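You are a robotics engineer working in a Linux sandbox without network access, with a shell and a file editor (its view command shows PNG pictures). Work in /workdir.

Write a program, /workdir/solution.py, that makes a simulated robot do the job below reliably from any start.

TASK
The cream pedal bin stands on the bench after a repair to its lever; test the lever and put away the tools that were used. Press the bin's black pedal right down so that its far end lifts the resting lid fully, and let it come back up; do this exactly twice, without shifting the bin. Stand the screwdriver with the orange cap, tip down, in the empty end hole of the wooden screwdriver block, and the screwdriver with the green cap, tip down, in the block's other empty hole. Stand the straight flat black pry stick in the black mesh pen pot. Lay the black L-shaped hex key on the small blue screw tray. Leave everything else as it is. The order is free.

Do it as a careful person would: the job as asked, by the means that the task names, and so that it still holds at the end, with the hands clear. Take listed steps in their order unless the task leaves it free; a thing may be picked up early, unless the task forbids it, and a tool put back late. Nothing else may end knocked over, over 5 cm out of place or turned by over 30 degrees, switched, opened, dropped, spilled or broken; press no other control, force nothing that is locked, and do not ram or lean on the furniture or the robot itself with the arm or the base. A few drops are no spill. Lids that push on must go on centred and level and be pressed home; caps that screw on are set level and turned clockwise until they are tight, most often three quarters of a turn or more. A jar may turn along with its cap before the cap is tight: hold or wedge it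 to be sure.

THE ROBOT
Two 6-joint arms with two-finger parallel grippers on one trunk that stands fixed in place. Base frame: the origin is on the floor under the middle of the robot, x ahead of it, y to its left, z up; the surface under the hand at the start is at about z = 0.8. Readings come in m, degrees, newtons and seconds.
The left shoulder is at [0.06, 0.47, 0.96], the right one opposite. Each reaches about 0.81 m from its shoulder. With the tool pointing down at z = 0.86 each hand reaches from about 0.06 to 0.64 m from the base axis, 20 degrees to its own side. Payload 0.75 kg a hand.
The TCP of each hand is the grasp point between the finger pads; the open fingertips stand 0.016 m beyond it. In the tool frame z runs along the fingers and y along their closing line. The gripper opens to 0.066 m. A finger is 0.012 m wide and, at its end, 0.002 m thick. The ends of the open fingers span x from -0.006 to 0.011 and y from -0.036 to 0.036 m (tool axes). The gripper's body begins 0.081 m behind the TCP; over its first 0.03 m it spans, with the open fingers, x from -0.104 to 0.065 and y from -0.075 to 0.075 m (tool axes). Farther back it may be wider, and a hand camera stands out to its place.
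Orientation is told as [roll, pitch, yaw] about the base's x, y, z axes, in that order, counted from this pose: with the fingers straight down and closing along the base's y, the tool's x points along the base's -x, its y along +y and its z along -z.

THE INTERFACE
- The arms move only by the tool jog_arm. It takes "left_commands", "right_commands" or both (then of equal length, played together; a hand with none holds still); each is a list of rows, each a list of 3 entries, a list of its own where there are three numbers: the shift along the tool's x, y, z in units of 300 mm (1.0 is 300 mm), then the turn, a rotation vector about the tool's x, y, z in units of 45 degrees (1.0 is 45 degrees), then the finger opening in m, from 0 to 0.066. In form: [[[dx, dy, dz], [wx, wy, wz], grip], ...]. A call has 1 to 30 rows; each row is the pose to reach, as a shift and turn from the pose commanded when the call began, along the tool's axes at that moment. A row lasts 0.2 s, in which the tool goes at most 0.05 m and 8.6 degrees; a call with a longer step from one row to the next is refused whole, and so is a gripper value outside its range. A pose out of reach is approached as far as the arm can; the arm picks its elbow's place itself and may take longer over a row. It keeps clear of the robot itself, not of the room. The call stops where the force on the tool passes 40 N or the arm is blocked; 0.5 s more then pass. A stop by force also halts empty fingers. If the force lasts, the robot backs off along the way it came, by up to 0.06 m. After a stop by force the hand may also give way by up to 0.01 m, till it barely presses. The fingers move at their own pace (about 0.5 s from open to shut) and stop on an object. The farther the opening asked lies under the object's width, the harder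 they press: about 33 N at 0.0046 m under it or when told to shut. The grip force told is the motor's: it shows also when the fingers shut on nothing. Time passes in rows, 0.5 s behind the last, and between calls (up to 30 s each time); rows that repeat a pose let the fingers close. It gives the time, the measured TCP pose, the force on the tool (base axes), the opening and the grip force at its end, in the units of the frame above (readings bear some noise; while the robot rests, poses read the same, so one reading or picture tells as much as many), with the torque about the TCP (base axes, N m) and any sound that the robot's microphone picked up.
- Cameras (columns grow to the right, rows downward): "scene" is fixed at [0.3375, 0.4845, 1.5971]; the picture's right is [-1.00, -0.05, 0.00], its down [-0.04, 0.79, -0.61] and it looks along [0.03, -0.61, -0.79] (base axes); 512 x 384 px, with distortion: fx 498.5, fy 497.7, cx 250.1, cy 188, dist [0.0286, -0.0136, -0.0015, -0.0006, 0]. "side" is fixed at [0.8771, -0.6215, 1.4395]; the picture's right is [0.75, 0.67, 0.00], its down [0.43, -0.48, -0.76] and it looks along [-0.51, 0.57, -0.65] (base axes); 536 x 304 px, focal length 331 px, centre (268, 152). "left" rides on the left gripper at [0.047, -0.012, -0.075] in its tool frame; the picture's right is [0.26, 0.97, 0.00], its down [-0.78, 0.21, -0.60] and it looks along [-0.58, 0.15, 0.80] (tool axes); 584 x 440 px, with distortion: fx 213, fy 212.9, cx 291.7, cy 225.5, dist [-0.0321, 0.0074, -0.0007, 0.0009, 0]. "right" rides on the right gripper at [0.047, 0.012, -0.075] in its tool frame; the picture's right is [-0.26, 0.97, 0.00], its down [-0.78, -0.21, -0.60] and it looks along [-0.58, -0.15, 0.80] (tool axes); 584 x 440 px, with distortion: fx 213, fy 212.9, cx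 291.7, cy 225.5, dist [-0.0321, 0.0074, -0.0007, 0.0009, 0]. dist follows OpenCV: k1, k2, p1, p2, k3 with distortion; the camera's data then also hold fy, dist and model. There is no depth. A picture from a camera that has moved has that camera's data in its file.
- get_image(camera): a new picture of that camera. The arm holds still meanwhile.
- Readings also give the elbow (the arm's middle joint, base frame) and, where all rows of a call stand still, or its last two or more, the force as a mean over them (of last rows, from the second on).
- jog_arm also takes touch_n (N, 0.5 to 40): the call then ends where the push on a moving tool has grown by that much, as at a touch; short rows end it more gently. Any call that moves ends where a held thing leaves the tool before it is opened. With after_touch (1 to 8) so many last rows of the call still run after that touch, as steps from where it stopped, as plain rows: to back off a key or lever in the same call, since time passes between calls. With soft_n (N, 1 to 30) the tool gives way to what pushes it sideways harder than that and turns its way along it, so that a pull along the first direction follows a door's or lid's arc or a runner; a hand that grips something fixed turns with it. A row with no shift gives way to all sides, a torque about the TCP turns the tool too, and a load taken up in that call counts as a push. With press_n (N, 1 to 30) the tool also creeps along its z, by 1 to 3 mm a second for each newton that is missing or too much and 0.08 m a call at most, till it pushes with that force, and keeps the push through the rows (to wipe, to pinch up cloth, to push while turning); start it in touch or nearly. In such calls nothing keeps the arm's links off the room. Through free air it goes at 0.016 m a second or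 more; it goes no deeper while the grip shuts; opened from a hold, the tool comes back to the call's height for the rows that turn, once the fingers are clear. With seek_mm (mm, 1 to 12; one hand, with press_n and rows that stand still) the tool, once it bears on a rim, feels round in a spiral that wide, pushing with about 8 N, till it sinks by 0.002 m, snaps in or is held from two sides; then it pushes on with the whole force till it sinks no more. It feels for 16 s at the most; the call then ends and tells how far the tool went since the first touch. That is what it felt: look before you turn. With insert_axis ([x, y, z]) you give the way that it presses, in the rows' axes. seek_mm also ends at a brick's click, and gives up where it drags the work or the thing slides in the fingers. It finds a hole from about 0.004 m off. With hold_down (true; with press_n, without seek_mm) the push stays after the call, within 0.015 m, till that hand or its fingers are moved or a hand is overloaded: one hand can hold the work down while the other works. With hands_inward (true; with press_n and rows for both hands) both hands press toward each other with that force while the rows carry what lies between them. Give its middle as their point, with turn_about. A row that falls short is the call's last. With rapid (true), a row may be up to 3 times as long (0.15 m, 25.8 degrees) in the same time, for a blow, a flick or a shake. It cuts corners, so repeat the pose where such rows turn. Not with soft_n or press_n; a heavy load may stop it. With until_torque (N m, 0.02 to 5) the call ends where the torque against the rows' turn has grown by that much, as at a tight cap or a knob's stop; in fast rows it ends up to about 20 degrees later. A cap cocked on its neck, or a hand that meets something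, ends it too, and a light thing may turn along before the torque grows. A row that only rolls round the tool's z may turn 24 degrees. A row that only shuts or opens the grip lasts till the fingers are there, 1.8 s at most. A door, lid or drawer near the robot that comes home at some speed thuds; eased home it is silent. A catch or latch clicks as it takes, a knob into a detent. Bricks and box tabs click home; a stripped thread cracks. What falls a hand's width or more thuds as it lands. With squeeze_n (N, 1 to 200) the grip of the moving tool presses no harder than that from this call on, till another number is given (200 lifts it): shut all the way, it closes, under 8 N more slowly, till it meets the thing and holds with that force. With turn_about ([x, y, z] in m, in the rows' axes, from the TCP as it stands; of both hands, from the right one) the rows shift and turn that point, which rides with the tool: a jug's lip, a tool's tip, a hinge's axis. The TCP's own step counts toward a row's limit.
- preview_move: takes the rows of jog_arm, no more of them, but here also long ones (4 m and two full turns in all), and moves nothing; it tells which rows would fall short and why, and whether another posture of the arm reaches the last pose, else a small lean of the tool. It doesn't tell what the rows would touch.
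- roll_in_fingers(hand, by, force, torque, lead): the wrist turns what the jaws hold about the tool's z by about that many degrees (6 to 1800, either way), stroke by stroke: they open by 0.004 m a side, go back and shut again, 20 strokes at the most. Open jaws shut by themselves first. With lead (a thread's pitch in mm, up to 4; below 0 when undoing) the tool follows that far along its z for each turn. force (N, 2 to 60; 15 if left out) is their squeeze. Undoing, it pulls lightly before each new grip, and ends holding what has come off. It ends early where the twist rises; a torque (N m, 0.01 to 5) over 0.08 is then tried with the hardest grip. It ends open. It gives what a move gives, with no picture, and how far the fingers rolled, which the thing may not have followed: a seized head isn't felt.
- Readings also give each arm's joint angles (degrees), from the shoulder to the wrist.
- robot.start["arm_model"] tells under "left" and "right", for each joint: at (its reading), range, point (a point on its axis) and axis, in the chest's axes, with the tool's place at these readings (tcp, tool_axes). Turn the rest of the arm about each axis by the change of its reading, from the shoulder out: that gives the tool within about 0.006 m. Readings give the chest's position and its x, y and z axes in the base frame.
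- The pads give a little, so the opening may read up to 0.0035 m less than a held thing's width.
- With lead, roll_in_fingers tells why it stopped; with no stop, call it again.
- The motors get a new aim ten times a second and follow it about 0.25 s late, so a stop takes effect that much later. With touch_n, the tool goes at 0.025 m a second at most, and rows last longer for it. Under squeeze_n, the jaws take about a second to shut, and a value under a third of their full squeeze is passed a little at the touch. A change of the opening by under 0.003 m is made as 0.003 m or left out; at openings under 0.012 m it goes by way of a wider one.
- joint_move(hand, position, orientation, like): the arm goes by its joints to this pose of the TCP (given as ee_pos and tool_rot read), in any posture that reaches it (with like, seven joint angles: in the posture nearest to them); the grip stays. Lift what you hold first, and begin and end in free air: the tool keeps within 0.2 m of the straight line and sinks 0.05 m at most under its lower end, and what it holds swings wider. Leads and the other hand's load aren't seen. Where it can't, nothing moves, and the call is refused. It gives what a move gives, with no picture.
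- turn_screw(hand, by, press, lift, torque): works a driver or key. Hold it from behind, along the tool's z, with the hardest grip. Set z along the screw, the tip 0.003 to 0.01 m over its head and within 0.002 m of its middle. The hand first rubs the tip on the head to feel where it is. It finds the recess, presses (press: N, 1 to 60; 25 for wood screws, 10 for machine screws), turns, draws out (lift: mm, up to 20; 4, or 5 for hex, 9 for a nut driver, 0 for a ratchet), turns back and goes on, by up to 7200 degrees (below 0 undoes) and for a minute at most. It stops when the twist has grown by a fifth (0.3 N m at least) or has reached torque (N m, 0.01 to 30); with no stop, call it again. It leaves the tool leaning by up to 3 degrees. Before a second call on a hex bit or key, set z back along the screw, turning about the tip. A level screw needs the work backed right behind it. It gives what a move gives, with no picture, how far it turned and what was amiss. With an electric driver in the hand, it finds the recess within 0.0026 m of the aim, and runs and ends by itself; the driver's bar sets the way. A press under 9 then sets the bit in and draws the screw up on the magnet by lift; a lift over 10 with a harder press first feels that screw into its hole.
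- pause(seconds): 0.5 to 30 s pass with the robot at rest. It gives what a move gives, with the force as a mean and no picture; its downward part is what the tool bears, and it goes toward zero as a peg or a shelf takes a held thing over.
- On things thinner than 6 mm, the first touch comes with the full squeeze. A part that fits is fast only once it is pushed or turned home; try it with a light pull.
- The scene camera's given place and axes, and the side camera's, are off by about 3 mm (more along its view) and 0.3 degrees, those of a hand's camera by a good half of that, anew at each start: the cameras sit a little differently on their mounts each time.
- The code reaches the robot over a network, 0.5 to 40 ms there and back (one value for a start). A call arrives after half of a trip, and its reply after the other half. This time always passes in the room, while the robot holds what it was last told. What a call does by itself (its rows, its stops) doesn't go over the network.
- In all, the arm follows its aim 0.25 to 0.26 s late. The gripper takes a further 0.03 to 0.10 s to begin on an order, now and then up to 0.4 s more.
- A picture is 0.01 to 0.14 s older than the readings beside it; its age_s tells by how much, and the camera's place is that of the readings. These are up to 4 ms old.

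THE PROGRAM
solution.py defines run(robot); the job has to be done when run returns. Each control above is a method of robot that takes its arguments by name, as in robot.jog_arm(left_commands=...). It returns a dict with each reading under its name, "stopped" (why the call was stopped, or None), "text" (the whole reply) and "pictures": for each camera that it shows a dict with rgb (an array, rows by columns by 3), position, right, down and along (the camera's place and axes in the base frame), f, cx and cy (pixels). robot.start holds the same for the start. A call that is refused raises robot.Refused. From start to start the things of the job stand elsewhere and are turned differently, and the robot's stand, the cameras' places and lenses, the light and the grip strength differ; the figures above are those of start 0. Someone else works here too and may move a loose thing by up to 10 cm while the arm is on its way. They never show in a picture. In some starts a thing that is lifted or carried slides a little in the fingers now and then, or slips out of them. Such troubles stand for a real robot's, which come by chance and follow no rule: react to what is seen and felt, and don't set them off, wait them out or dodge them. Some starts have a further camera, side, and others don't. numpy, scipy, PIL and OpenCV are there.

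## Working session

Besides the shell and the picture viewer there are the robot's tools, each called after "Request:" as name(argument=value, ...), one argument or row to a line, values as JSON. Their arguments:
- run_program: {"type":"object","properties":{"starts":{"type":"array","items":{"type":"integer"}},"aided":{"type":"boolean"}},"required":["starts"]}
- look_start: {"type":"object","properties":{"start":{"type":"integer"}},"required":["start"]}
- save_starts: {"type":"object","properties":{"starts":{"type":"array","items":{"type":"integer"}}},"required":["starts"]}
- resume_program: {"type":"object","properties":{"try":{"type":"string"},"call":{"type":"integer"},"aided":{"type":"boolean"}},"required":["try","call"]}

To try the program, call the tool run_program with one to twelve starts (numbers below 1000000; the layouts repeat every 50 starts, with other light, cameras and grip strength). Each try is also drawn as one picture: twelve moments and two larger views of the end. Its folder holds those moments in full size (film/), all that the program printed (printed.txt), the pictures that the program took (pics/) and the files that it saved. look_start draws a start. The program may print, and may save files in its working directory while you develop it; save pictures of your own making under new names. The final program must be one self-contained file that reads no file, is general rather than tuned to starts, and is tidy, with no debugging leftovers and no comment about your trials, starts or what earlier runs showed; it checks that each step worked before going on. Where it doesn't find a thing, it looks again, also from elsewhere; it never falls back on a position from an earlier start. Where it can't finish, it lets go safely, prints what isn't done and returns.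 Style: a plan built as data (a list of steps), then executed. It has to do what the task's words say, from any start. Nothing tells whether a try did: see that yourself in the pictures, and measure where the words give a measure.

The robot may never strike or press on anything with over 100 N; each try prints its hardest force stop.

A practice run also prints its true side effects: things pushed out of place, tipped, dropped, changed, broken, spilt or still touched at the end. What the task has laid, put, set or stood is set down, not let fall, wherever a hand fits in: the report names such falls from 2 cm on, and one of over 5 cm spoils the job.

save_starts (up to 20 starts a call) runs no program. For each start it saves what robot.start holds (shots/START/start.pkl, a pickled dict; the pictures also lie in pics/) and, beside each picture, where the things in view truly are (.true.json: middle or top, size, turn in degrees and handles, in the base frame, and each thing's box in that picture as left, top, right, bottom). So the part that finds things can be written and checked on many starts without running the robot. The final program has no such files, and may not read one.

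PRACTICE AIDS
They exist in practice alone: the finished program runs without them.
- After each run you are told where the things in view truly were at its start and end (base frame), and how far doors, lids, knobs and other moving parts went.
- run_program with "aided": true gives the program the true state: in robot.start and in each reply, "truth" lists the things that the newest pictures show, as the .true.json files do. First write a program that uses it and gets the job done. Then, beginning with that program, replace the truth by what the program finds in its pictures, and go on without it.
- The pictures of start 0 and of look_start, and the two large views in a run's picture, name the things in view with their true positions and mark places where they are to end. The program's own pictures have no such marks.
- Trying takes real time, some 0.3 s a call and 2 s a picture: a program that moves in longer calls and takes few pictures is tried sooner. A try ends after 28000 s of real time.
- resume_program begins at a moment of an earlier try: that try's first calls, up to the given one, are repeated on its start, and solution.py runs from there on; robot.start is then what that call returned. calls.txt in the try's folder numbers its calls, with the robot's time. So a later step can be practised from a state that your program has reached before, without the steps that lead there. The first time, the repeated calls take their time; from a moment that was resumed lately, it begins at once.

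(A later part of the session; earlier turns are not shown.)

```bash
cd /workdir/dev; cat src/d_motion.py
```

```text
# ---------------------------------------------------------------- planning and moving

PLATFORM = Part(None, 0.42, 1.22, [0.5, 0.85], 0.01, shift(-0.035, 0, 0))
TURRETS = np.array([[*SHOULDER[side] - down * Z, 0.08] for side in SIDES for down in (0, 0.07)])
FINGERS = slice(0, 2 * len(FINGER_BALLS))
PALM = slice(FINGERS.stop, FINGERS.stop + len(HAND_BALLS))
LINKS = slice(PALM.stop, None)


def other_side(side):
    return SIDES[1 - SIDES.index(side)]


def between(start, end, share):
    """The pose a share of the way along the straight line between two poses."""
    pose = turn(share * rotation_vector(end @ inverse(start))) @ start
    pose[:3, 3] = start[:3, 3] + share * (end - start)[:3, 3]
    return pose


class Planner:
    """Finds postures and ways for one arm that keep it clear of everything else."""

    def __init__(self, world, side):
        self.world, self.hand = world, world.hands[side]

    def room(self, postures, opening, load=None, touched=None):
        """The least distance to spare, beyond the margins, in each of several postures.

        A load is a thing and its pose in the tool frame.  Fingers and load stay well above the
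        bench unless a thing is named that they work on there, with the other arm parked.
        """
        balls = np.array([self.hand.balls(q, opening) for q in postures])
        margins = np.zeros(balls.shape[1])
        margins[FINGERS], margins[PALM], margins[LINKS] = 0.001, 0.008, 0.015
        selves = [(ball_distance(palm[:, :3], np.vstack([links - [0, 0, 0, 0.022], TURRETS]))
                   - palm[:, 3]).min()
                  for palm, links in zip(balls[:, :PALM.stop - 3], balls[:, LINKS.start + 1:])]
        free = np.zeros(balls.shape[:2], bool)
        free[:, FINGERS] = balls[:, FINGERS, 2] < BENCH + 0.06
        if load:
            held = np.vstack([part.balls() for part in load[0].shape.parts])
            carried = np.tile(held, (len(postures), 1, 1))
            carried[..., :3] = [carry(self.hand.pose(q) @ load[1], held[:, :3]) for q in postures]
            balls, margins = np.concatenate([balls, carried], 1), np.pad(margins, (0, len(held)))
            free = np.pad(free, ((0, 0), (0, len(held))), constant_values=True)
        points = balls[..., :3]
        gaps = [points[..., 2] - BENCH + (free if touched else -0.035),
                PLATFORM.distance(carry(inverse(PLATFORM.at), points)) - 0.01]
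        if not touched:
            other = self.world.hands[other_side(self.hand.side)]
            gaps.append(ball_distance(points, other.balls()) - 0.02)
        for thing in self.world.known():
            if not (load and thing is load[0]):
                gaps.append(thing.distance(points) + (free if thing is touched else 0))
        room = (np.min(gaps, 0) - balls[..., 3] - margins).min(1)
        return np.minimum(room, 3 * np.array(selves))

    def costs(self, tools, rise, opening, touched, load=None):
        """How awkward it is to come straight down to each pose; infinite where it can't be."""
        costs = np.full(len(tools), np.inf)
        for k, tool in enumerate(tools):
            if joint_room(self.hand.posture(tool)) > 0:
                postures = [self.hand.posture(shift(up * Z) @ tool) for up in (0, rise / 3, rise)]
                if min(map(joint_room, postures)) > 0:
                    room = self.room(postures, opening, load, touched).min()
                    if room > 0:
                        costs[k] = max(map(self.strain, postures)) + 2 * np.exp(-room / 0.006)
        return costs

    def strain(self, posture):
        """A cost for postures near the joints' limits or near full stretch."""
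        return (np.square(np.maximum(0, 1 - joint_room(posture) / (20 * DEG)))
                + np.square(np.maximum(0, 1 - (posture[2] - JOINT_LOW[2]) / (35 * DEG))))

    def route(self, goal, opening, load):
        """Postures that lead from the present one to a goal through free air."""
        def room(postures):
            return self.room(postures, opening, load)

        def is_clear(a, b):
            postures = line(a, b, int(np.abs(a - b).max() / (2.5 * DEG)) + 2)
            places = np.array([self.hand.pose(q)[:3, 3] for q in postures])
            leeway = spare - 0.002 + 0.15 * np.linalg.norm(places[:, None] - end_places, axis=2)
            return (room(postures) >= np.minimum(0.025, leeway.min(1))).all()

        ends = [self.hand.read, goal]
        spare, end_places = room(ends), np.array([self.hand.pose(q)[:3, 3] for q in ends])
        nodes = ends + [self.hand.posture(shift(offset) @ self.hand.pose(q))
                        for q in ends for back in (0, 0.08) for up in (0.05, 0.14)
                        for offset in [up * Z - back * heading(q[0])]]
        random = self.world.random
        for share in random.uniform(0, 1, 60):
            nodes.append(ends[0] + share * (goal - ends[0])
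                         + random.normal([0, -15, 0, 0, 0, 0], [20, 15, 15, 15, 15, 15]) * DEG)
        nodes = np.array(ends + [q for q in nodes[2:] if joint_room(q) > 0])
        nodes = nodes[np.r_[True, True, room(nodes[2:]) > np.minimum(0.025, spare.min() + 0.005)]]
        costs = np.linalg.norm((nodes[:, None] - nodes) * [3, 3, 2, 1, 1, 0.5], axis=2) + 0.2
        checked = set()
        while True:
            previous = dijkstra(costs, indices=1, return_predecessors=True)[1]
            if previous[0] < 0:
                raise Trouble("there is no free way for the arm")
            way = [0]
            while way[-1] != 1:
                way.append(previous[way[-1]])
            for a, b in zip(way, way[1:]):
                if (a, b) not in checked and not is_clear(nodes[a], nodes[b]):
                    costs[a, b] = costs[b, a] = 0
                    break
                checked.add((a, b))
            else:
                return nodes[way[1:]]

    def aiming(self, eye, target, roll=0.0):
        """The tool's pose at which its camera, at eye, has a target beside the fingers."""
        mount = self.world.cameras[self.hand.side].local_pose()[:3, 3]
        return aimed(eye, target - eye, -X) @ turn(Z * roll) @ turn(Y * 9 * DEG) @ shift(-mount)

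    def viewpoints(self, thing, points, load, across):
        """Postures from which the hand's camera sees points on or near a thing, the best first.

        With across, the line of sight should be square to that direction.
        """
        view, middle = self.world.first_views[self.hand.side], points.mean(0)
        mount, rated = view.camera.local_pose(), []
        for distance, elevation, azimuth, roll in itertools.product(
                (0.2, 0.28, 0.36), (80, 60, 42, 25), range(5, 360, 20), range(0, 360, 45)):
            sight = -heading(azimuth * DEG, elevation * DEG)
            tool = self.aiming(middle - distance * sight, middle, roll * DEG)
            posture = self.hand.posture(tool)
            if joint_room(posture) > 0:
                framed = view.shows(view.project(points, tool @ mount)[0])
                cost = (2 * distance + 0.3 * self.strain(posture)
                        + 0.05 * np.abs(posture - self.hand.read).sum())
                if across is not None:
                    cost += 1.5 * (sight @ across) ** 2 + 0.7 * sight[2] ** 2
                rated.append((cost - 3 * framed.mean(), cost, posture, framed, carry(tool, mount[:3, 3])))
        good = []
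        for _, cost, posture, framed, eye in sorted(rated, key=lambda entry: entry[0])[:400]:
            if len(good) < 30 and self.room([posture], OPEN, load)[0] > 0.02:
                seen = framed & ~self.world.hidden(points, eye, thing, False, self.hand)
                good.append((cost - 3 * seen.mean(), posture, eye))
        chosen = []
        for _, posture, eye in sorted(good, key=lambda entry: entry[0]):
            if all(np.linalg.norm(eye - other) > 0.09 for _, other in chosen):
                chosen.append((posture, eye))
        return [posture for posture, _ in chosen]


class Arm:
    """Moves one arm.  Its joints are soft and trail their command by their friction."""

    def __init__(self, robot, world, side):
        self.robot, self.world, self.side = robot, world, side
        self.hand, self.planner = world.hands[side], Planner(world, side)
        self.sent, self.grip, self.force = self.hand.read, OPEN, np.zeros(3)

    def load(self):
        for thing in self.world.known():
            if thing.parent is self.hand:
                return thing, thing.local_pose()
        return None

    def play(self, postures, speed=1.0, rest=0):
        """Command a run of postures; speed 1 is about 0.2 m a second."""
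        poses = []
        for a, b in zip([self.sent, *postures], postures):
            fine = [chain(self.side, q)[0] for q in line(a, b, 9)]
            rate = max(max(np.linalg.norm((q - p)[:3, 3]) / 0.04,
                           np.linalg.norm(rotation_vector(inverse(p) @ q)) / (7.5 * DEG))
                       for p, q in zip(fine, fine[1:]))
            count = int(max(8 * rate, np.abs(a - b).max() / (9 * DEG)) / speed) + 1
            poses += list(line(a, b, count + 1)[1:])
        poses += [poses[-1]] * rest
        for first in range(0, len(poses), 20):
            origin = inverse(chain(self.side, self.sent)[0])
            steps = [origin @ chain(self.side, q)[0] for q in poses[first:first + 20]]
            rows = [[(step[:3, 3] / 0.3).tolist(), (rotation_vector(step) / (45 * DEG)).tolist(),
                     float(self.grip)] for step in steps]
            reply = self.robot.jog_arm(**{self.side + "_commands": rows})
            self.world.note(reply)
            self.sent = poses[first + len(rows) - 1]
            self.force = np.array(reply[self.side + "_ft_force"])
            if reply["stopped"]:
                self.sent = self.hand.read
                raise Trouble(f"the {self.side} arm stopped: {reply['stopped']}")

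    def set_grip(self, opening):
        self.grip = opening
        self.play([self.sent], rest=4)

    def lag_toward(self, posture):
        """How far the joints will trail their command on the way to a posture."""
        reach = np.linalg.norm((carry(self.hand.pose(), -0.1 * Z) - SHOULDER[self.side])[:2])
        onward = np.array([-0.13, -0.3, -0.2, -0.08, -0.1, -0.15]) * DEG
        back = np.array([0.13, max(0.5, 3.6 * reach - 0.35), 0.15, 0.08, 0.15, 0.15]) * DEG
        lag, change = self.hand.read - self.sent, posture - self.hand.read
        return np.select([change > 0.04 * DEG, change < -0.04 * DEG],
                         [np.minimum(lag, onward), np.maximum(lag, back)], lag)

    def travel(self, posture, opening=OPEN):
        """Go to a posture by a planned way; empty fingers open toward the end of it."""
        grip = self.grip if self.load() else opening
        if np.abs(posture - self.hand.read).max() < 0.03 and grip == self.grip:
            return
        way = list(self.planner.route(posture, max(grip, self.hand.opening), self.load()))
        self.grip = grip
        last = ([self.hand.read] + way)[-2]
        rising = posture[1] < last[1]
        way[-1] = posture - np.array([0, 1.0 if rising else -0.4, 0, 0, 0, 0]) * DEG
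        brake = way[-1] + (last - way[-1]) * min(0.5, 3 * DEG / np.abs(last - way[-1]).max())
        self.play(way[:-1] + [brake, (brake + 2 * way[-1]) / 3, way[-1]], rest=2)
        if np.abs(posture - self.hand.read).max() > 5 * DEG:
            self.sent = self.hand.read
            raise Trouble(f"the {self.side} arm fell short")

    def glide(self, tool, speed=0.3):
        """Go straight to a true pose of the tool."""
        start = self.hand.pose()
        count = int(np.linalg.norm((tool - start)[:3, 3]) / 0.02) + 1
        postures = [self.hand.posture(between(start, tool, (k + 1) / count)) for k in range(count)]
        if min(joint_room(q) for q in postures) < -6 * DEG:
            raise Trouble(f"the {self.side} arm can't reach there")
        lag = self.lag_toward(postures[-1])
        if np.linalg.norm((tool - start)[:3, 3]) > 0.005:
            postures.insert(0, self.hand.read)
        self.play([q - lag for q in postures], speed)

    def settle(self, tool, point=np.zeros(3), within=0.001):
        """Correct until a point that rides with the tool is where it should be, seen from above."""
        for _ in range(8):
            miss = carry(tool, point) - carry(self.hand.pose(), point)
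            if np.linalg.norm(miss[:2]) < within and miss[2] > -0.003:
                return
            self.glide(shift(0, 0, -max(miss[2], 0)) @ tool)

    def lower(self, tool, point, beyond, step=0.002):
        """Sink in small steps toward a pose, and at most a little beyond it, until something
        bears the hand.  Gives the height of a point of the tool over its goal, and whether it
        is borne."""
        heights = [(carry(self.hand.pose(), point) - carry(tool, point))[2]]
        for _ in range(int((heights[0] + beyond) / step * 1.5) + 6):
            self.glide(shift(0, 0, heights[-1] - step) @ tool)
            heights.append((carry(self.hand.pose(), point) - carry(tool, point))[2])
            print("      low", np.round((carry(self.hand.pose(), point) - carry(tool, point)) * 1000, 1), self.force, "lag %.1f" % (1000 * (chain(self.side, self.hand.read)[0] - chain(self.side, self.sent)[0])[2, 3]))  # DEBUG
            if len(heights) > 3 and heights[-4] - heights[-1] < 0.8 * step:
                self.play([self.eased(1.5 * step)])
                return heights[-1], True
            if heights[-1] < -beyond:
                break
        return heights[-1], False

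    def eased(self, height):
        """The present command, raised by a height."""
        return joints_for(self.side, shift(0, 0, height) @ chain(self.side, self.sent)[0])

    def rise(self):
        """Lift the hand straight out of wherever it is."""
        tool = shift(np.clip(BENCH + 0.2 - self.hand.pose()[2, 3], 0, 0.06) * Z) @ self.hand.pose()
        if joint_room(self.hand.posture(tool)) > -5 * DEG:
            self.glide(tool)

    def park(self):
        """Get out of the other arm's way, unless the hand holds something."""
        place = SHOULDER[self.side] + [0.2, 0, 0.14]
        if not self.load():
            self.travel(self.hand.posture(aimed(place, -Z, -X)))
```

```bash
cd /workdir/dev; cat src/e_job.py src/f_steps.py
```

```text
# ---------------------------------------------------------------- looking and handling

# For a look over the bench: the hand, the y of its camera, and the x and y that it aims at.
OUTLOOKS = [("right", -0.13, 0.33, -0.13), ("right", -0.16, 0.53, -0.08),
            ("right", -0.36, 0.40, -0.36), ("left", 0.10, 0.33, 0.08),
            ("left", 0.14, 0.50, 0.14), ("left", 0.28, 0.38, 0.28),
            ("left", 0.42, 0.42, 0.44), ("left", -0.02, 0.42, -0.02),
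            ("right", -0.02, 0.27, 0.0), ("right", -0.26, 0.30, -0.26),
            ("right", -0.30, 0.56, -0.28), ("right", -0.50, 0.42, -0.52)]
FIRST_OUTLOOKS = 6
PICK_RISE = 0.07         # how far over a thing the hand stops for a look
PICK_PLAY = 0.012        # how much wider than the thing the fingers come down
RELEASE_PLAY = 0.008
GRIPPED = np.array([2 * DEG, 4 * DEG, 1.5 * DEG, 0.003, 0.0006, 0.002])      # in the tool frame
SLID = np.array([0.3 * DEG, 4 * DEG, 0.3 * DEG, 0.003, 0.0001, 0.002])


def has_moved(before, after):
    return (np.linalg.norm((after - before)[:3, 3]) > 0.015
            or np.linalg.norm(rotation_vector(after @ inverse(before))) > 12 * DEG)


class Job:
    """Both arms and the cameras, and what the steps of the plan have in common."""

    def __init__(self, robot):
        self.robot, self.world = robot, World()
        self.world.note(robot.start)
        self.things = self.world.things
        self.arms = {side: Arm(robot, self.world, side) for side in SIDES}
        self.latest = self.taken_from = None
        robot.attach(self)  # DEBUG
        for side in SIDES:
            self.world.see(self.world.view(side, robot.start["pictures"][side]))

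    def view(self, camera):
        return self.world.view(camera, self.robot.get_image(camera=camera)["pictures"][camera])

    def look(self, arm):
        self.latest = self.view(arm.side)
        return self.world.see(self.latest)

    def other(self, arm):
        return self.arms[other_side(arm.side)]

    def look_out(self, side, eye_y, *target):
        """Look over a part of the bench, if that hand is free and can get there."""
        arm = self.arms[side]
        tool = arm.planner.aiming(np.array([0.25, eye_y, 1.13]), np.array([*target, BENCH]))
        posture = arm.hand.posture(tool)
        if not arm.load() and joint_room(posture) > 0:
            self.other(arm).park()
            if arm.planner.room([posture], OPEN)[0] > 0:
                arm.travel(posture, OPEN)
                self.look(arm)

    def find(self, *things):
        """Look round for those of the things whose place isn't known."""
        for thing in things:
            outlooks = OUTLOOKS[::-1] if thing.base is None else sorted(
                OUTLOOKS, key=lambda outlook: np.linalg.norm(outlook[2:] - thing.pose()[:2, 3]))
            for outlook in outlooks:
                if not thing.likeness:
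                    self.look_out(*outlook)
            if not thing.likeness:
                raise Trouble(f"the {thing.name} was not found")

    def inspect(self, arm, thing, points, across=None):
        """Look at points by a thing from one viewpoint after another; yields what is seen."""
        for posture in arm.planner.viewpoints(thing, points, arm.load(), across)[:3]:
            arm.travel(posture, OPEN)
            yield self.look(arm)

    def take(self, arm, thing, grasp, widths):
        """Pick a thing up with the tool at a pose in its frame; gives whether it was there."""
        expected = thing.pose()
        arm.travel(arm.hand.posture(shift(PICK_RISE * Z) @ expected @ grasp), OPEN)
        for height in (0.03, 0.012):
            if thing.name not in self.look(arm):
                thing.disbelieve()
            if not thing.likeness or has_moved(expected, thing.pose()):
                arm.rise()
                return False
            arm.glide(shift(height * Z) @ thing.pose() @ grasp)
        arm.set_grip(widths[1] + PICK_PLAY)
        tool = thing.pose() @ grasp
        arm.settle(shift(0.012 * Z) @ tool, FINGERTIP)
        height, borne = arm.lower(tool, FINGERTIP, 0.012)
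        if not borne or height > 0.008:
            raise Trouble(f"the fingers did not reach the bench beside the {thing.name}")
        arm.set_grip(0.0)
        print("   grip", arm.hand.opening, "height", height)  # DEBUG
        if not widths[0] < arm.hand.opening < widths[1]:
            arm.set_grip(widths[1] + PICK_PLAY)
            thing.likeness = 0.0
            raise Trouble(f"the fingers did not close on the {thing.name}")
        self.taken_from = arm.hand.pose()
        thing.put(inverse(grasp), GRIPPED, arm.hand)
        arm.glide(shift(0.03 * Z) @ arm.hand.pose())
        self.check_hold(arm, thing)
        return True

    def check_hold(self, arm, thing):
        """See how a thing lies in the fingers by now; gives the names of all that is seen."""
        if arm.hand.opening < 0.0015:
            raise Trouble(f"the {thing.name} has left the fingers")
        thing.loosen(SLID)
        return self.look(arm)

    def let_go(self, arm, thing, parent=None):
        """Open the fingers a little and draw them away from a thing."""
        pose = inverse(parent.pose()) @ thing.pose() if parent else thing.pose()
        thing.put(pose, spread(3, 3, 0.003, 0.003), parent)
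        arm.set_grip(min(arm.hand.opening + RELEASE_PLAY, OPEN))
        arm.glide(arm.hand.pose() @ shift(-0.035 * Z))

    def recover(self):
        """After a trouble, lay down what is held and lift the hands clear."""
        for arm in self.arms.values():
            if arm.load():
                thing = arm.load()[0]
                if arm.hand.opening > 0.0015:
                    arm.rise()
                    arm.travel(arm.hand.posture(shift(0.04 * Z) @ self.taken_from))
                    arm.lower(self.taken_from, FINGERTIP, 0.008)
                self.let_go(arm, thing)
                thing.likeness = 0.0
            arm.rise()

# ---------------------------------------------------------------- the kinds of steps

@dataclass
class Step:
    words: str
    done = False


class Survey(Step):
    def do(self, job):
        for outlook in OUTLOOKS[:FIRST_OUTLOOKS]:
            job.look_out(*outlook)
        self.done = True


class Park(Step):
    def do(self, job):
        for arm in job.arms.values():
            arm.park()
        self.done = True


class PressPedal(Step):
    """Press the pedal right down with shut fingers, and let it come up again."""
    point = np.array([-0.006, 0, PEDAL_TOP])

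    def best_press(self, job, pedal_bin):
        """The arm, and the tool's pose in the bin's frame at which it just touches the pedal."""
        presses, dislikes = [], []
        for azimuth, tilt, roll in itertools.product(range(-60, 61, 20), (20, 30, 40, 50), (0, 180)):
            along = heading(azimuth * DEG, (tilt - 90) * DEG)
            presses.append(aimed(self.point, along, -Z) @ turn(Z * roll * DEG) @ shift(-FINGERTIP))
            dislikes.append(tilt / 60 + abs(azimuth) / 150)
        tools = [pedal_bin.pose() @ shift(-PEDAL_TRAVEL * Z) @ press for press in presses]
        costs = np.array([dislikes + arm.planner.costs(tools, PEDAL_TRAVEL + PICK_RISE, 0, pedal_bin)
                          for arm in job.arms.values()])
        if np.isinf(costs.min()):
            raise Trouble("no hand can get at the pedal")
        side, best = np.unravel_index(np.argmin(costs), costs.shape)
        print("   press cost %.2f" % costs.min(), SIDES[side])  # DEBUG
        return job.arms[SIDES[side]], presses[best]

    def do(self, job):
        pedal_bin = job.things["bin"]
        job.find(pedal_bin)
        arm, press = self.best_press(job, pedal_bin)
        job.other(arm).park()
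        expected = pedal_bin.pose()
        arm.travel(arm.hand.posture(shift(PICK_RISE * Z) @ expected @ press), OPEN)
        if "bin" not in job.look(arm) or has_moved(expected, pedal_bin.pose()):
            raise Trouble("the pedal is not where it was seen")
        arm.set_grip(0.0)
        tool = pedal_bin.pose() @ press
        arm.settle(shift(0.012 * Z) @ tool, FINGERTIP, 0.002)
        job.view("scene")
        arm.glide(shift(0.008 * Z) @ tool)
        heights = []
        for _ in range(30):
            arm.play([arm.eased(-0.003)])
            heights.append((carry(arm.hand.pose(), FINGERTIP) - carry(tool, FINGERTIP))[2])
            lag = (chain(arm.side, arm.hand.read)[0] - chain(arm.side, arm.sent)[0])[:3, 3]
            print("      press", np.round((carry(arm.hand.pose(), FINGERTIP) - carry(tool, FINGERTIP)) * 1000, 1), arm.force, np.round(lag * 1000, 1), np.round((arm.hand.read - arm.sent) / DEG, 2))  # DEBUG
            if len(heights) > 3 and heights[-1] < -0.018 and heights[-4] - heights[-1] < 0.002:
                break
        job.view("scene")
        self.done = True
        arm.glide(shift(0.03 * Z) @ tool, 0.1)
        job.view("scene")
        job.robot.pause(seconds=2)
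        job.view("scene")
        arm.glide(shift(PICK_RISE * Z) @ tool)


@dataclass
class PutAway(Step):
    """Take a slim tool from the bench and set it down in or on its home.

    Each kind of tool tells:
    holds      where along its x it may be gripped, which way the fingers lean there, and a cost
    leans      those leans in degrees, each with a cost
    rolls      the leans to the side that are allowed
    widths     the least and the greatest opening of the fingers on it
    heights    how far over its goal it stops for a look
    aim        how well its place over its home has to be known then
    """
    thing: str
    home: str

    def grasps(self, thing):
        """Poses of the tool, in the thing's frame, with a fingertip on the bench; and costs."""
        pose = thing.pose()
        half = (self.widths[1] + PICK_PLAY) / 2
        corners = np.vstack([FINGER[0][:2] + half * Y, FINGER[0][:2] - half * Y])
        for (place, sense, first), (lean, second), roll, flip in itertools.product(
                self.holds, self.leans, self.rolls, (-1, 1)):
            axis = unit(pose[:3, 0] * [1, 1, 0]) * sense
            tool = (shift(carry(pose, place * X)) @ turn(axis * roll * DEG)
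                    @ aimed(np.zeros(3), axis * np.tan(lean * DEG) - Z, axis * flip)
                    @ shift(-FINGERTIP[0] * X))
            tool = tool @ shift((BENCH - carry(tool, corners)[:, 2].min()) / tool[2, 2] * Z)
            yield inverse(pose) @ tool, first + second + abs(roll) / 20 + self.blind * (flip > 0)

    def best_spot(self, arm, thing, held, home):
        """The cost and the pose, in the home's frame, of the handiest way to set it down."""
        spots, dislikes = zip(*self.spots(home, held))
        tools = [home.pose() @ spot @ inverse(held) for spot in spots]
        costs = dislikes + arm.planner.costs(tools, self.heights[0], self.widths[1] + RELEASE_PLAY,
                                             home, (thing, held))
        return costs.min(), spots[np.argmin(costs)]

    def best_grasp(self, job, thing, home):
        grasps, dislikes = zip(*self.grasps(thing))
        options, best = [], (np.inf,)
        for arm in job.arms.values():
            costs = dislikes + arm.planner.costs([thing.pose() @ grasp for grasp in grasps],
                                                 PICK_RISE, self.widths[1] + PICK_PLAY, thing)
            options += [(cost, arm, grasp) for cost, grasp in zip(costs, grasps)]
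        for cost, arm, grasp in sorted(options, key=lambda option: option[0]):
            if cost < best[0]:
                cost += self.best_spot(arm, thing, inverse(grasp), home)[0]
                best = min(best, (cost, arm, grasp), key=lambda option: option[0])
        if np.isinf(best[0]):
            raise Trouble(f"no hand can get at the {thing.name}")
        print("   grasp cost %.2f" % best[0], best[1].side, np.round(best[2][:3, 2], 2), np.round(best[2][:3, 0], 2), np.round(best[2][:3, 3], 3))  # DEBUG
        return best[1:]

    def pick_up(self, job, thing, home):
        for _ in range(4):
            job.find(home, thing)
            arm, grasp = self.best_grasp(job, thing, home)
            job.other(arm).park()
            if job.take(arm, thing, grasp, self.widths):
                return arm
        raise Trouble(f"the {thing.name} is not where it was seen")

    def prepare(self, job, arm, home):
        """Find out what else has to be known about the home."""

    def line_up(self, job, arm, thing, home, spot):
        """Look until it is sure where the thing is over its home; gives whether it is."""
        lead = self.lead(thing.local_pose())
        points = np.vstack([carry(thing.pose(), [lead, np.zeros(3)]), carry(home.pose() @ spot, [lead])
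                            + self.mouth * Z])
        sights = job.inspect(job.other(arm), thing, points, arm.hand.pose()[:3, 2])
        shown = set()
        for seen in itertools.chain([job.check_hold(arm, thing)], sights):
            shown |= seen
            print("   doubt %.1f" % (1000 * job.world.doubt(thing, lead, home)), shown)  # DEBUG
            if not home.likeness:
                break
            if {thing.name, home.name} <= shown and job.world.doubt(thing, lead, home) < self.aim:
                return True
        return False

    def bring(self, job, arm, thing, home):
        """Carry the thing to its home and lower it there; gives whether it is borne there."""
        job.find(home)
        job.other(arm).park()
        self.prepare(job, arm, home)
        cost, spot = self.best_spot(arm, thing, thing.local_pose(), home)
        print("   spot cost %.2f" % cost)  # DEBUG
        if np.isinf(cost):
            raise Trouble(f"the hand can't bring the {thing.name} to the {home.name}")
        expected, lead = home.pose(), self.lead(thing.local_pose())

        def goal(height):
            return shift(height * Z) @ home.pose() @ spot @ inverse(thing.local_pose())

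        arm.travel(arm.hand.posture(goal(self.heights[0])))
        for height in self.heights:
            arm.glide(goal(height))
            if not self.line_up(job, arm, thing, home, spot) or has_moved(expected, home.pose()):
                return False
            arm.settle(goal(height), carry(thing.local_pose(), lead), self.aim / 2)
        return self.sink(arm, goal(0), carry(thing.local_pose(), lead))

    def sink(self, arm, tool, lead):
        arm.glide(shift(0.01 * Z) @ tool, 0.2)
        height, borne = arm.lower(tool, lead, 0.01)
        return borne and height < 0.008

    def do(self, job):
        thing, home = job.things[self.thing], job.things[self.home]
        arm = self.pick_up(job, thing, home)
        for _ in range(4):
            if self.bring(job, arm, thing, home):
                break
            arm.rise()
        else:
            raise Trouble(f"the {thing.name} could not be set down in its place")
        job.let_go(arm, thing, home)
        self.done = True
        arm.set_grip(OPEN)
        print("   after", job.look(arm), np.round(thing.local_pose()[:3, 3], 4))  # DEBUG


@dataclass
class StandDriver(PutAway):
    hole: int
    holds = ((0.03, 1, 0.0), (0.02, 1, 0.1), (0.042, 1, 0.1))
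    leans = ((30, 0.0), (18, 0.2), (5, 0.5))
    rolls = (0, -14, 14)
    blind = 0.8
    widths = (0.0105, 0.0145)
    heights = (HOLE_DEPTH + 0.025, HOLE_DEPTH + 0.007)
    aim = 0.0012
    mouth = HOLE_DEPTH

    def lead(self, held):
        return DRIVER_TIP

    def spots(self, home, held):
        for spin in range(0, 360, 10):
            yield stood_in(self.hole) @ turn(X * spin * DEG), 0.0

    def sink(self, arm, tool, lead):
        height, borne = arm.lower(tool, lead, 0.008)
        return borne and height < 0.015


class StandStick(PutAway):
    holds = tuple((sense * back, -sense, cost) for sense in (1, -1)
                  for back, cost in ((0.054, 0.0), (0.046, 0.2)))
    leans = ((0, 0.0), (12, 0.1), (24, 0.5))
    rolls = (0,)
    blind = 0.5
    widths = (0.003, 0.0075)
    heights = (POT_HEIGHT + 0.025,)
    aim = 0.004
    mouth = POT_HEIGHT

    def lead(self, held):
        """The end that is farther from the fingers."""
        return -np.sign(inverse(held)[0, 3]) * STICK_END

    def spots(self, home, held):
        foot = self.lead(held)
        fingers = inverse(held)[:3, 2]
        upright = inverse(aimed(foot, -foot, fingers))
        for azimuth, lean in itertools.product(range(0, 360, 15), (24, 14)):
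            offset = 0.022 - POT_HEIGHT * np.tan(lean * DEG)
            yield (turn(Z * azimuth * DEG) @ shift(offset, 0, POT_FLOOR) @ turn(Y * lean * DEG)
                   @ upright, (24 - lean) / 50)


class LayKey(PutAway):
    holds = ((0.012, 1, 0.0), (0.0, 1, 0.1), (0.024, 1, 0.1), (-0.015, 1, 0.4))
    leans = ((0, 0.0), (-14, 0.4), (14, 0.4))
    rolls = (0,)
    blind = 0.0
    widths = (0.002, 0.0065)
    heights = (0.06, 0.03)
    aim = 0.002
    mouth = 0.0
    half = 1             # the side of the tray that is empty

    def lead(self, held):
        return np.zeros(3)

    def prepare(self, job, arm, home):
        """Tell the tray's empty half from the one that holds the screws."""
        grid = np.mgrid[-0.062:0.0621:0.001, 0.006:0.0431:0.001, TRAY_FLOOR:1].reshape(3, -1).T
        corners = [(x, y, 0) for x in (-0.07, 0, 0.07) for y in (-0.05, 0, 0.05)]
        for shown in job.inspect(arm, home, carry(home.pose(), corners)):
            if home.name in shown:
                view, clutter = job.latest, {}
                for half in (1, -1):
                    pixels = view.project(carry(home.pose(), grid * [1, half, 1]))[0]
                    blue = view.lookup(view.tints["blue"], pixels[view.shows(pixels)])
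                    clutter[half] = np.sum(blue < 0.6 * np.median(blue))
                print("   clutter", clutter)  # DEBUG
                self.half = min(clutter, key=clutter.get)
                return
        raise Trouble("the screw tray could not be seen")

    def spots(self, home, held):
        lying = SHAPES[self.thing].rests[int(held[2, 2] > 0)]
        slant = turn(-Z * np.arctan2(0.033, 0.092)) @ shift(-0.0014, -0.0005, 0)
        for way in (0, np.pi):
            yield (shift(0, self.half * 0.0242, TRAY_FLOOR - BENCH) @ turn(Z * way) @ lying @ slant,
                   0.0)


PLAN = [
    Survey("look over the bench"),
    PressPedal("press the pedal the first time"),
    PressPedal("press the pedal the second time"),
    LayKey("lay the hex key on the screw tray", "hex key", "screw tray"),
    StandDriver("stand the green screwdriver in the inner hole", "green driver", "block", 1),
    StandDriver("stand the orange screwdriver in the end hole", "orange driver", "block", 0),
    StandStick("stand the pry stick in the pen pot", "pry stick", "pen pot"),
    Park("take the hands clear"),
]
ROUNDS = 4


def run(robot):
    job = Job(robot)
    for step in PLAN:
        step.done = False
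    for _ in range(ROUNDS):
        for step in PLAN:
            if not step.done:
                try:
                    print("==", step.words)  # DEBUG
                    step.do(job)
                except (Trouble, robot.Refused) as trouble:
                    print(f"Trouble while trying to {step.words}: {trouble}.")
                    job.recover()
    for step in PLAN:
        if not step.done:
            print(f"Not done: {step.words}.")
```

```bash
cd /workdir; ls runs; cat solution.py | tail -90; ls dev
```

```text
004_start0
005_start0
005_start100
006_start0
007_start0
008_start0
009_start0
    for step in PLAN:
        step.done = False
    for _ in range(ROUNDS):
        for step in PLAN:
            if not step.done:
                try:
                    print("==", step.words)  # DEBUG
                    step.do(job)
                except (Trouble, robot.Refused) as trouble:
                    print(f"Trouble while trying to {step.words}: {trouble}.")
                    job.recover()
    for step in PLAN:
        if not step.done:
            print(f"Not done: {step.words}.")


class Recorder:
    on_view = None

    def __init__(self, robot):
        self.robot, self.start, self.Refused = robot, robot.start, robot.Refused
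        self.log, self.words, self.pics = [("start", {}, robot.start)], [], 0

    def __getattr__(self, name):
        def call(**kw):
            o = getattr(self.robot, name)(**kw)
            self.log.append((name, kw, o))
            if o.get("stopped"):
                print("   STOP", o["text"][:600])
            return o
        return call

    def attach(self, job):
        w = job.world
        self.job = job

        def log(view, thing, vis, found):
            n = thing.name[:4]
            if vis is None:
                self.words.append(f'?{n}{"+" if found else "-"}{thing.likeness:.2f}')
            elif vis >= 0.12:
                d = getattr(w, "debug", [0] * 6)
                self.words.append(f'{n} {vis:.1f}/{d[5]:.1f}/{d[3]:.0f}{"" if found else "!!"}')
        w.debug_log = log
        see = w.see

        def seeing(view, *a, **k):
            self.words.clear()
            r = see(view, *a, **k)
            print(f"   [{len(self.log) - 1}] {view.camera.name}", " ".join(self.words))
            if self.on_view:
                self.on_view(w, view, len(self.log) - 1)
            return r
        w.see = seeing


real_run = run


def run(robot):
    import pickle
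    np.set_printoptions(suppress=True, linewidth=200)
    rec = Recorder(robot)
    try:
        real_run(rec)
    finally:
        pickle.dump(rec.log, open("log.pkl", "wb"))

def real_run(robot):
    world=World(); world.note(robot.start); arms={s:Arm(robot,world,s) for s in SIDES}
    for a in arms.values(): a.sent=joints_for(a.side,aimed(a.hand.pose()[:3,3]+0.004*Z,-Z,-X))
    arms['left'].park(); a=arms['right']; np.set_printoptions(precision=2)
    q=np.array([30,20,80,-63,45,-90])*DEG; tip=np.array([-0.08,0,0.05]); print(chain('right',q)[0])
    def show(t,ref=None):
        r=a.hand.read; print(t,'lag',(r-a.sent)/DEG,'read',(r-q)/DEG,'tip',(carry(chain('right',r)[0],tip)-carry(chain('right',q if ref is None else ref)[0],tip))*1000)
    def wait(n):
        for _ in range(n): world.note(robot.pause(seconds=0.5)); show('   wait')
    a.play([q]); show('arrive'); wait(4)
    for j in (2,3,4):
        for d in (1,2,2.3,2.6,1,0,0.3):
            a.play([q+np.eye(6)[j]*d*DEG]); show(f'j{j} {d}'); wait(2)
    T=chain('right',q)[0]; down=joints_for('right',shift(-0.01*Z)@T)-q; print('down',down/DEG)
    delta=np.sign(down)*np.array([.6,3,1.2,1.2,1.2,1.2])*DEG
    for k in range(4):
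        a.play([q-delta]); a.play([q],0.15); show('approach')
    for k in range(1,16):
        p=joints_for('right',shift(-0.002*k*Z)@T); a.play([p]); show('down',p)
    o=robot.joint_move(hand='right',position=T[:3,3].tolist(),orientation=Rotation.from_matrix(T[:3,:3]@np.diag([-1,1,-1])).as_euler('xyz',degrees=True).tolist()); world.note(o); a.sent=q; show('joint_move'); print(o['text']); wait(2)
    for k in range(3):
        a.play([q-delta]); a.play([q],0.15); show('approach')
__pycache__
an0.py
an1.py
an2.py
build.sh
dbg.py
det.py
det2.py
det3.py
exp1.py
fing.py
fit0.py
fitbox.py
geo.py
kin.py
lag.py
mock.py
mont.py
noise.py
off.py
off2.py
probe2.py
probe_head.py
rec_tail.py
rect.py
rect2.py
rep.py
rep2.py
rep3.py
rep4.py
replay.py
s0.png
s1.png
sheet.py
sol.py
src
steps.py
stiff.py
truth.py
```

```bash
cd /workdir; cut -c1-210 runs/008_start0/printed.txt | grep -v "      low" | head -150
```

```text
   [0] left ?scre-0.00 ?bloc-0.00 ?oran-0.00 ?gree+0.77 ?pen +0.88 ?bin+1.00 ?pry +0.85 ?hex +1.00
   [0] right gree 0.9/1.0/1 pen  0.2/1.0/1 pry  0.8/1.0/1 hex  0.9/1.0/3 ?scre-0.00 ?bloc+0.99 ?oran-0.00 ?gree+1.00 ?pry +0.85
== look over the bench
   [3] right bloc 1.0/1.0/0 blue 0.9/1.0/4 yell 0.9/1.0/2 gree 0.9/1.0/0 pen  0.3/0.9/0 bin 0.1/0.9/0 pry  0.9/0.9/0 hex  1.0/1.0/0 ?scre-0.00 ?oran+0.77
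   [5] right bloc 1.0/1.0/1 blue 0.9/1.0/1 yell 0.9/1.0/0 oran 0.3/1.0/0 gree 0.8/1.0/0 bin 0.4/0.9/1 pry  0.2/1.0/0 hex  0.4/1.0/1 ?scre+1.00 ?oran+0.77
   [7] right scre 1.0/1.0/3 oran 0.4/1.0/1 gree 0.9/1.0/1 pry  0.1/1.0/0 hex  0.5/1.0/0 ?oran+0.77
   [10] left scre 0.2/1.0/0 oran 0.8/1.0/1 gree 0.9/1.0/1 pen  0.6/1.0/1 bin 0.5/0.9/0 pry  0.8/0.9/0 hex  0.7/1.0/0 ?oran+0.77
   [12] left bloc 0.9/0.9/3 blue 0.5/0.9/0 yell 0.5/0.9/0 oran 0.2/1.0/0 pen  0.3/1.0/0 bin 0.5/1.0/0 pry  0.3/1.0/0 ?oran+0.77
   [15] left bloc 0.2/0.8/0 oran 0.6/0.9/0 pen  0.4/1.0/1 bin 0.2/0.8/0 pry  0.7/1.0/0 ?oran+0.77
== press the pedal the first time
   press cost 1.27 left
   [17] left bloc 0.3/0.9/0 bin 0.5/1.0/0 ?oran-0.77
      press [-0.1  1.3  4.7] [-2.9  0.7  5.8] [-0.5 -1.9  6.8] [-0.08 -0.68 -0.01 -0.45  0.04 -0.08]
      press [0.8 0.5 4.7] [ 2.5 -3.3  7.3] [ 0.4 -2.6  9.8] [-0.09 -0.84 -0.18 -0.33  0.07 -0.1 ]
      press [1.4 0.1 4.7] [-1.2 -0.1  8.2] [ 0.9 -2.9 12.7] [-0.12 -1.07 -0.21 -0.11  0.14 -0.24]
      press [1.7 0.  4.7] [-6.6  4.7 10.9] [ 1.2 -2.9 15.7] [-0.14 -1.34 -0.22 -0.01  0.29 -0.19]
      press [ 2.1 -0.5  4.8] [-5.6  4.1 12.5] [ 1.6 -3.4 18.8] [-0.16 -1.6  -0.26 -0.01  0.34 -0.15]
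      press [ 2.8 -1.   4.8] [-4.6  1.7 15.1] [ 2.3 -3.8 21.7] [-0.15 -1.85 -0.23  0.16  0.25 -0.08]
      press [ 3.6 -1.7  4.8] [-6.7  5.4 16.7] [ 3.1 -4.4 24.7] [-0.15 -2.02 -0.44  0.14  0.37  0.11]
      press [ 3.9 -1.8  3.3] [-12.6  10.7  16.9] [ 3.4 -4.5 26.2] [-0.14 -2.09 -0.61 -0.    0.58  0.4 ]
      press [ 4.5 -2.3  0.3] [-6.5  4.2 16.7] [ 4.  -4.9 26.2] [-0.14 -2.06 -0.57  0.25  0.37  0.19]
      press [ 4.6 -2.7 -2.4] [-4.3  2.2 15.6] [ 4.1 -5.2 26.5] [-0.17 -2.04 -0.68  0.21  0.47  0.09]
      press [ 4.7 -2.8 -6.1] [-4.5  3.1 16.1] [ 4.3 -5.3 25.8] [-0.16 -1.89 -0.88  0.09  0.64  0.19]
      press [  4.7  -2.5 -10.2] [-2.8  1.8 15.1] [ 4.3 -4.9 24.8] [-0.13 -1.88 -0.68  0.21  0.47  0.04]
      press [  4.9  -2.5 -15. ] [-6.8  8.3 13.6] [ 4.6 -4.9 23. ] [-0.1  -1.66 -0.79  0.16  0.43  0.13]
      press [  5.2  -2.4 -19.6] [-5.3  4.7 11.8] [ 4.9 -4.7 21.5] [-0.02 -1.54 -0.76  0.07  0.24  0.25]
      press [  5.1  -2.2 -23.8] [-4.5  4.1 12.3] [ 4.9 -4.5 20.3] [ 0.01 -1.46 -0.71  0.01  0.16  0.27]
      press [  5.3  -2.3 -23.9] [-7.7  4.6 14. ] [ 5.  -4.6 23.2] [-0.03 -1.72 -0.77 -0.03  0.45  0.34]
      press [  5.5  -2.4 -24. ] [-10.4   8.7  17.6] [ 5.2 -4.6 26.1] [-0.05 -1.98 -0.82 -0.08  0.72  0.42]
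      press [  6.3  -3.4 -24.1] [-5.7  3.4 18.6] [ 6.  -5.5 28.9] [-0.07 -2.17 -0.89  0.07  0.67  0.26]
== press the pedal the second time
   press cost 1.27 left
   [48] left bloc 0.3/0.8/0 bin 0.4/0.8/0 ?oran-0.77
      press [-1.  -0.5  4.8] [ 3.  -5.5  6.9] [-0.1 -4.3  7.3] [-0.22 -0.43 -0.54 -0.44  0.13  0.01]
      press [-0.5 -0.8  4.8] [ 3.  -4.3  7.8] [ 0.4 -4.5 10.3] [-0.22 -0.68 -0.58 -0.41  0.18  0.13]
      press [ 0.4 -0.9  4.3] [-3.3  1.   9.4] [ 1.3 -4.6 12.8] [-0.17 -0.86 -0.67 -0.38  0.19  0.27]
      press [ 1.  -1.4  4.6] [-7.1  5.6 10.3] [ 1.8 -5.  16.1] [-0.2  -1.06 -0.87 -0.35  0.45  0.4 ]
      press [ 1.6 -1.5  4.7] [-9.1  6.8 12. ] [ 2.4 -5.1 19.1] [-0.18 -1.32 -0.88 -0.32  0.49  0.53]
      press [ 2.  -1.9  4.6] [-16.   13.8  13.7] [ 2.8 -5.4 22. ] [-0.16 -1.52 -1.1  -0.62  0.74  1.02]
      press [ 2.7 -3.   3.9] [-9.4  7.1 16.1] [ 3.5 -6.5 24.3] [-0.21 -1.54 -1.45 -0.6   0.92  1.21]
      press [ 3.1 -3.   1.9] [-13.    9.5  16.5] [ 3.9 -6.4 25.3] [-0.18 -1.65 -1.39 -0.54  0.87  1.15]
      press [ 3.6 -3.7 -0.1] [-4.1  1.3 16.8] [ 4.5 -7.  26.3] [-0.17 -1.68 -1.5  -0.58  0.8   1.17]
      press [ 3.9 -3.8 -3. ] [-4.6  1.5 16.1] [ 4.8 -7.1 26.4] [-0.15 -1.66 -1.57 -0.62  0.83  1.24]
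      press [ 4.  -3.9 -6.6] [-7.   3.5 16.8] [ 4.9 -7.1 25.8] [-0.14 -1.62 -1.52 -0.58  0.76  1.18]
      press [  4.1  -3.9 -10.8] [-4.   0.7 14.4] [ 5.  -7.1 24.7] [-0.12 -1.49 -1.59 -0.67  0.77  1.31]
      press [  4.1  -4.  -15.4] [-1.  -1.3 13.3] [ 5.1 -7.1 23.1] [-0.11 -1.31 -1.68 -0.72  0.77  1.23]
      press [  4.5  -3.7 -19.6] [-0.3 -2.2 12.3] [ 5.5 -6.8 21.9] [-0.06 -1.21 -1.63 -0.65  0.63  1.15]
      press [  4.7  -3.6 -23.9] [ 1.6 -2.8 11. ] [ 5.8 -6.6 20.7] [-0.   -1.08 -1.67 -0.76  0.56  1.24]
      press [  5.   -3.6 -24.2] [ 1.6 -4.3 14.9] [ 6.  -6.6 23.3] [-0.03 -1.37 -1.57 -0.61  0.64  1.2 ]
      press [  5.   -3.7 -24.2] [-1.9 -3.4 16.8] [ 6.  -6.6 26.3] [-0.02 -1.7  -1.54 -0.84  0.83  1.43]
      press [  5.5  -4.6 -24.4] [-4.1  1.  18.8] [ 6.5 -7.4 29.1] [-0.07 -1.93 -1.53 -0.64  0.8   1.28]
== lay the hex key on the screw tray
   grasp cost 0.00 right [-0.  0. -1.] [ 1.  0. -0.] [ 0.008 -0.     0.014]
   [81] right scre 1.0/1.0/1 gree 0.8/1.0/1 hex  0.9/1.0/1 ?oran-0.77
   [83] right scre 1.0/1.0/1 gree 0.7/1.0/0 hex  0.9/1.0/1 ?oran-0.77
   grip 0.0046 height 0.0014186665612393456
   [99] right bloc 0.2/0.9/0 gree 0.9/1.0/0 hex  0.5/1.0/0 ?oran-0.77
   [101] right scre 0.8/1.0/3 hex  0.5/1.0/0 ?oran-0.77
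   clutter {1: np.int64(0), -1: np.int64(1225)}
   spot cost 0.00
   [104] right scre 0.6/1.0/0 bloc 0.2/1.0/0 yell 0.3/1.0/1 hex  0.5/1.0/0 ?oran-0.77
   doubt 0.6 {'yellow driver', 'block', 'hex key', 'screw tray'}
   [106] right scre 0.6/1.0/0 bloc 0.1/1.0/0 hex  0.5/1.0/0 ?oran-0.77
   doubt 0.5 {'block', 'hex key', 'screw tray'}
   [119] right scre 0.9/0.7/7!! hex  0.9/1.0/0 ?scre-0.00 ?oran-0.77
   after {'hex key'} [0.0001 0.0267 0.0063]
== stand the green screwdriver in the inner hole
   grasp cost 0.29 right [ 0.5  -0.   -0.87] [-0.87 -0.   -0.5 ] [0.028 0.    0.011]
   [121] right scre 0.5/1.0/0 bloc 0.9/1.0/3 blue 1.0/0.9/1 yell 1.0/1.0/1 oran 0.1/1.0/1 gree 0.9/1.0/4 pry  0.1/1.0/0 hex  0.9/0.9/0 ?scre+0.00 ?oran+0.77
   [123] right scre 0.1/1.0/0 bloc 1.0/0.9/0 blue 0.9/1.0/0 yell 1.0/1.0/0 oran 0.1/1.0/0 gree 0.8/1.0/0 hex  0.4/0.7/0 ?scre+0.00 ?oran+0.77
   grip 0.0125 height 0.0006470675826170114
   [139] right scre 0.3/1.0/0 yell 1.0/1.0/1 oran 0.1/1.0/0 gree 0.6/0.8/0 hex  0.5/0.8/0 ?scre+0.00 ?oran+0.77
   spot cost 0.27
   [143] right bloc 0.1/1.0/0 yell 0.3/1.0/0 gree 0.5/1.0/0 ?scre-0.00 ?oran-0.77
   doubt 2.3 {'yellow driver', 'green driver', 'block'}
   [146] left scre 0.6/0.8/1 bloc 0.8/0.9/5 blue 0.3/0.9/0 yell 0.2/1.0/1 oran 0.9/0.9/1 gree 0.5/0.9/3 pry  1.0/1.0/0 hex  0.5/0.8/0 ?scre+0.79 ?oran+1.00
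   doubt 1.4 {'green driver', 'block', 'screw tray', 'orange driver', 'hex key', 'pry stick', 'blue driver', 'yellow driver'}
   [150] left bloc 0.7/0.9/1 oran 0.7/1.0/0 gree 0.5/1.0/0 pry  0.1/1.0/0 hex  0.2/0.9/2 ?scre-0.79
   doubt 0.9 {'green driver', 'block', 'screw tray', 'orange driver', 'hex key', 'pry stick', 'blue driver', 'yellow driver'}
   [160] right blue 0.3/1.0/0 yell 0.5/1.0/0 gree 0.5/1.0/0 ?scre-0.79
   doubt 1.9 {'yellow driver', 'green driver', 'blue driver'}
   [164] left scre 0.5/1.0/0 bloc 0.8/0.9/0 blue 0.1/0.6/0!! oran 0.9/1.0/0 gree 0.5/1.0/1 pry  1.0/1.0/0 hex  0.3/0.7/0 ?scre+0.82
   doubt 1.1 {'green driver', 'block', 'screw tray', 'orange driver', 'hex key', 'pry stick', 'blue driver', 'yellow driver'}
   [194] right bloc 0.6/1.0/0 blue 0.8/1.0/1 yell 0.7/1.0/0 gree 0.9/1.0/1 ?scre-0.82
   after {'yellow driver', 'green driver', 'block', 'blue driver'} [-0.0148  0.001   0.1339]
== stand the orange screwdriver in the end hole
   grasp cost 0.26 right [ 0.5  -0.   -0.87] [-0.87 -0.   -0.5 ] [0.028 0.    0.011]
   [199] right scre 0.3/1.0/1 bloc 0.6/0.9/1 blue 1.0/1.0/0 yell 0.4/0.9/0 oran 0.9/1.0/1 gree 1.0/1.0/0 bin 0.2/0.9/0 pry  0.5/1.0/0 hex  0.4/0.3/2!! ?scre+0.82
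   [201] right bloc 0.7/0.9/1 blue 0.9/1.0/0 yell 0.8/1.0/0 oran 0.8/1.0/1 gree 0.9/1.0/0 bin 0.2/0.9/0 pry  0.3/1.0/0 ?scre-0.82
   grip 0.0125 height 0.0003593978582766555
   [215] right scre 0.3/1.0/0 bloc 0.3/0.8/0 oran 0.6/1.0/1 pry  0.4/1.0/0 hex  0.5/0.7/17!! ?scre+0.82
   spot cost 0.27
   [219] right blue 0.2/1.0/0 yell 0.5/1.0/0 oran 0.5/1.0/1 ?scre-0.82
   doubt 2.8 {'yellow driver', 'orange driver', 'blue driver'}
   [222] left scre 0.6/0.9/0 bloc 0.8/0.9/0 oran 0.5/0.9/1 gree 0.3/1.0/0 pry  1.0/1.0/0 hex  0.7/0.2/2!! ?scre+0.82
   doubt 1.5 {'green driver', 'block', 'screw tray', 'orange driver', 'pry stick', 'blue driver', 'yellow driver'}
   [224] left scre 0.2/1.0/1 bloc 0.8/1.0/0 blue 0.4/1.0/0 yell 0.2/1.0/0 oran 0.5/1.0/1 gree 0.7/1.0/1 bin 0.2/1.0/0 pry  0.2/0.8/0 ?scre+0.82
   doubt 0.9 {'green driver', 'block', 'screw tray', 'orange driver', 'bin', 'pry stick', 'blue driver', 'yellow driver'}
   [234] right blue 0.3/1.0/0 yell 0.6/1.0/0 oran 0.6/1.0/0 gree 0.2/1.0/0 ?scre-0.82
   doubt 1.5 {'yellow driver', 'green driver', 'orange driver', 'blue driver'}
   [236] left scre 0.5/1.0/0 bloc 0.8/0.9/0 oran 0.5/1.0/0 pry  1.0/1.0/0 hex  0.7/0.3/3!! ?scre+0.82
   doubt 1.0 {'green driver', 'block', 'screw tray', 'orange driver', 'pry stick', 'blue driver', 'yellow driver'}
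   [269] right bloc 0.5/0.9/2 blue 0.7/1.0/2 yell 0.6/1.0/1 oran 0.8/1.0/4 gree 0.7/1.0/1 ?scre-0.82
   after {'green driver', 'block', 'orange driver', 'blue driver', 'yellow driver'} [-0.052  -0.0035  0.133 ]
== stand the pry stick in the pen pot
   grasp cost 0.63 left [ 0.  0. -1.] [ 1. -0.  0.] [ 0.05  -0.     0.014]
   [275] left pry  1.0/1.0/0 ?scre-0.82
   [277] left pry  1.0/0.0/0!! ?scre-0.82 ?pry +0.83
   grasp cost 0.27 left [ 0.21  0.   -0.98] [-0.98  0.   -0.21] [-0.053 -0.     0.016]
   [281] left bloc 0.8/0.9/1 blue 1.0/1.0/1 yell 0.9/1.0/0 oran 1.0/1.0/0 gree 1.0/1.0/0 pen  0.1/1.0/0 bin 0.2/0.9/0 pry  1.0/0.9/0 ?scre-0.82 ?pry +1.00
   grasp cost 0.27 left [-0.21  0.   -0.98] [ 0.98  0.   -0.21] [ 0.053 -0.     0.016]
   [284] left bloc 0.8/0.9/0 blue 1.0/1.0/0 yell 0.9/1.0/0 oran 1.0/1.0/0 gree 1.0/1.0/0 pen  0.1/1.0/0 bin 0.2/0.9/0 pry  1.0/0.9/0 ?scre-0.82
   [286] left bloc 0.9/0.9/0 blue 0.5/1.0/0 yell 0.5/1.0/0 oran 0.5/1.0/0 gree 0.5/1.0/0 bin 0.2/0.9/0 pry  1.0/0.9/0 ?scre-0.82
   grip 0.0049 height 0.0008058515262749921
   [305] left scre 0.4/1.0/0 pry  0.1/0.3/0!! hex  0.5/0.5/8!! ?scre+0.82
   spot cost 0.16
   [309] left scre 1.0/1.0/0 bloc 0.8/1.0/1 blue 0.7/1.0/1 yell 0.7/1.0/0 oran 0.9/1.0/0 gree 0.9/1.0/0 bin 0.4/0.9/0 pry  0.1/1.0/0 hex  1.0/0.1/2!! ?scre+1.00
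   doubt 8.5 {'green driver', 'block', 'screw tray', 'orange driver', 'bin', 'pry stick', 'blue driver', 'yellow driver'}
   [311] right pen  0.7/1.0/0 bin 0.2/1.0/0 pry  0.8/0.9/0
   doubt 2.6 {'green driver', 'block', 'screw tray', 'orange driver', 'bin', 'pen pot', 'pry stick', 'blue driver', 'yellow driver'}
   [332] left bloc 0.5/0.9/0 blue 0.1/0.9/0 oran 0.6/1.0/0 gree 0.3/1.0/0 pen  0.3/0.8/1 bin 0.3/1.0/0 pry  0.5/1.0/0
   after {'green driver', 'block', 'blue driver', 'orange driver', 'bin', 'pry stick', 'pen pot'} [ 0.0066 -0.0026  0.0588]
== take the hands clear
```

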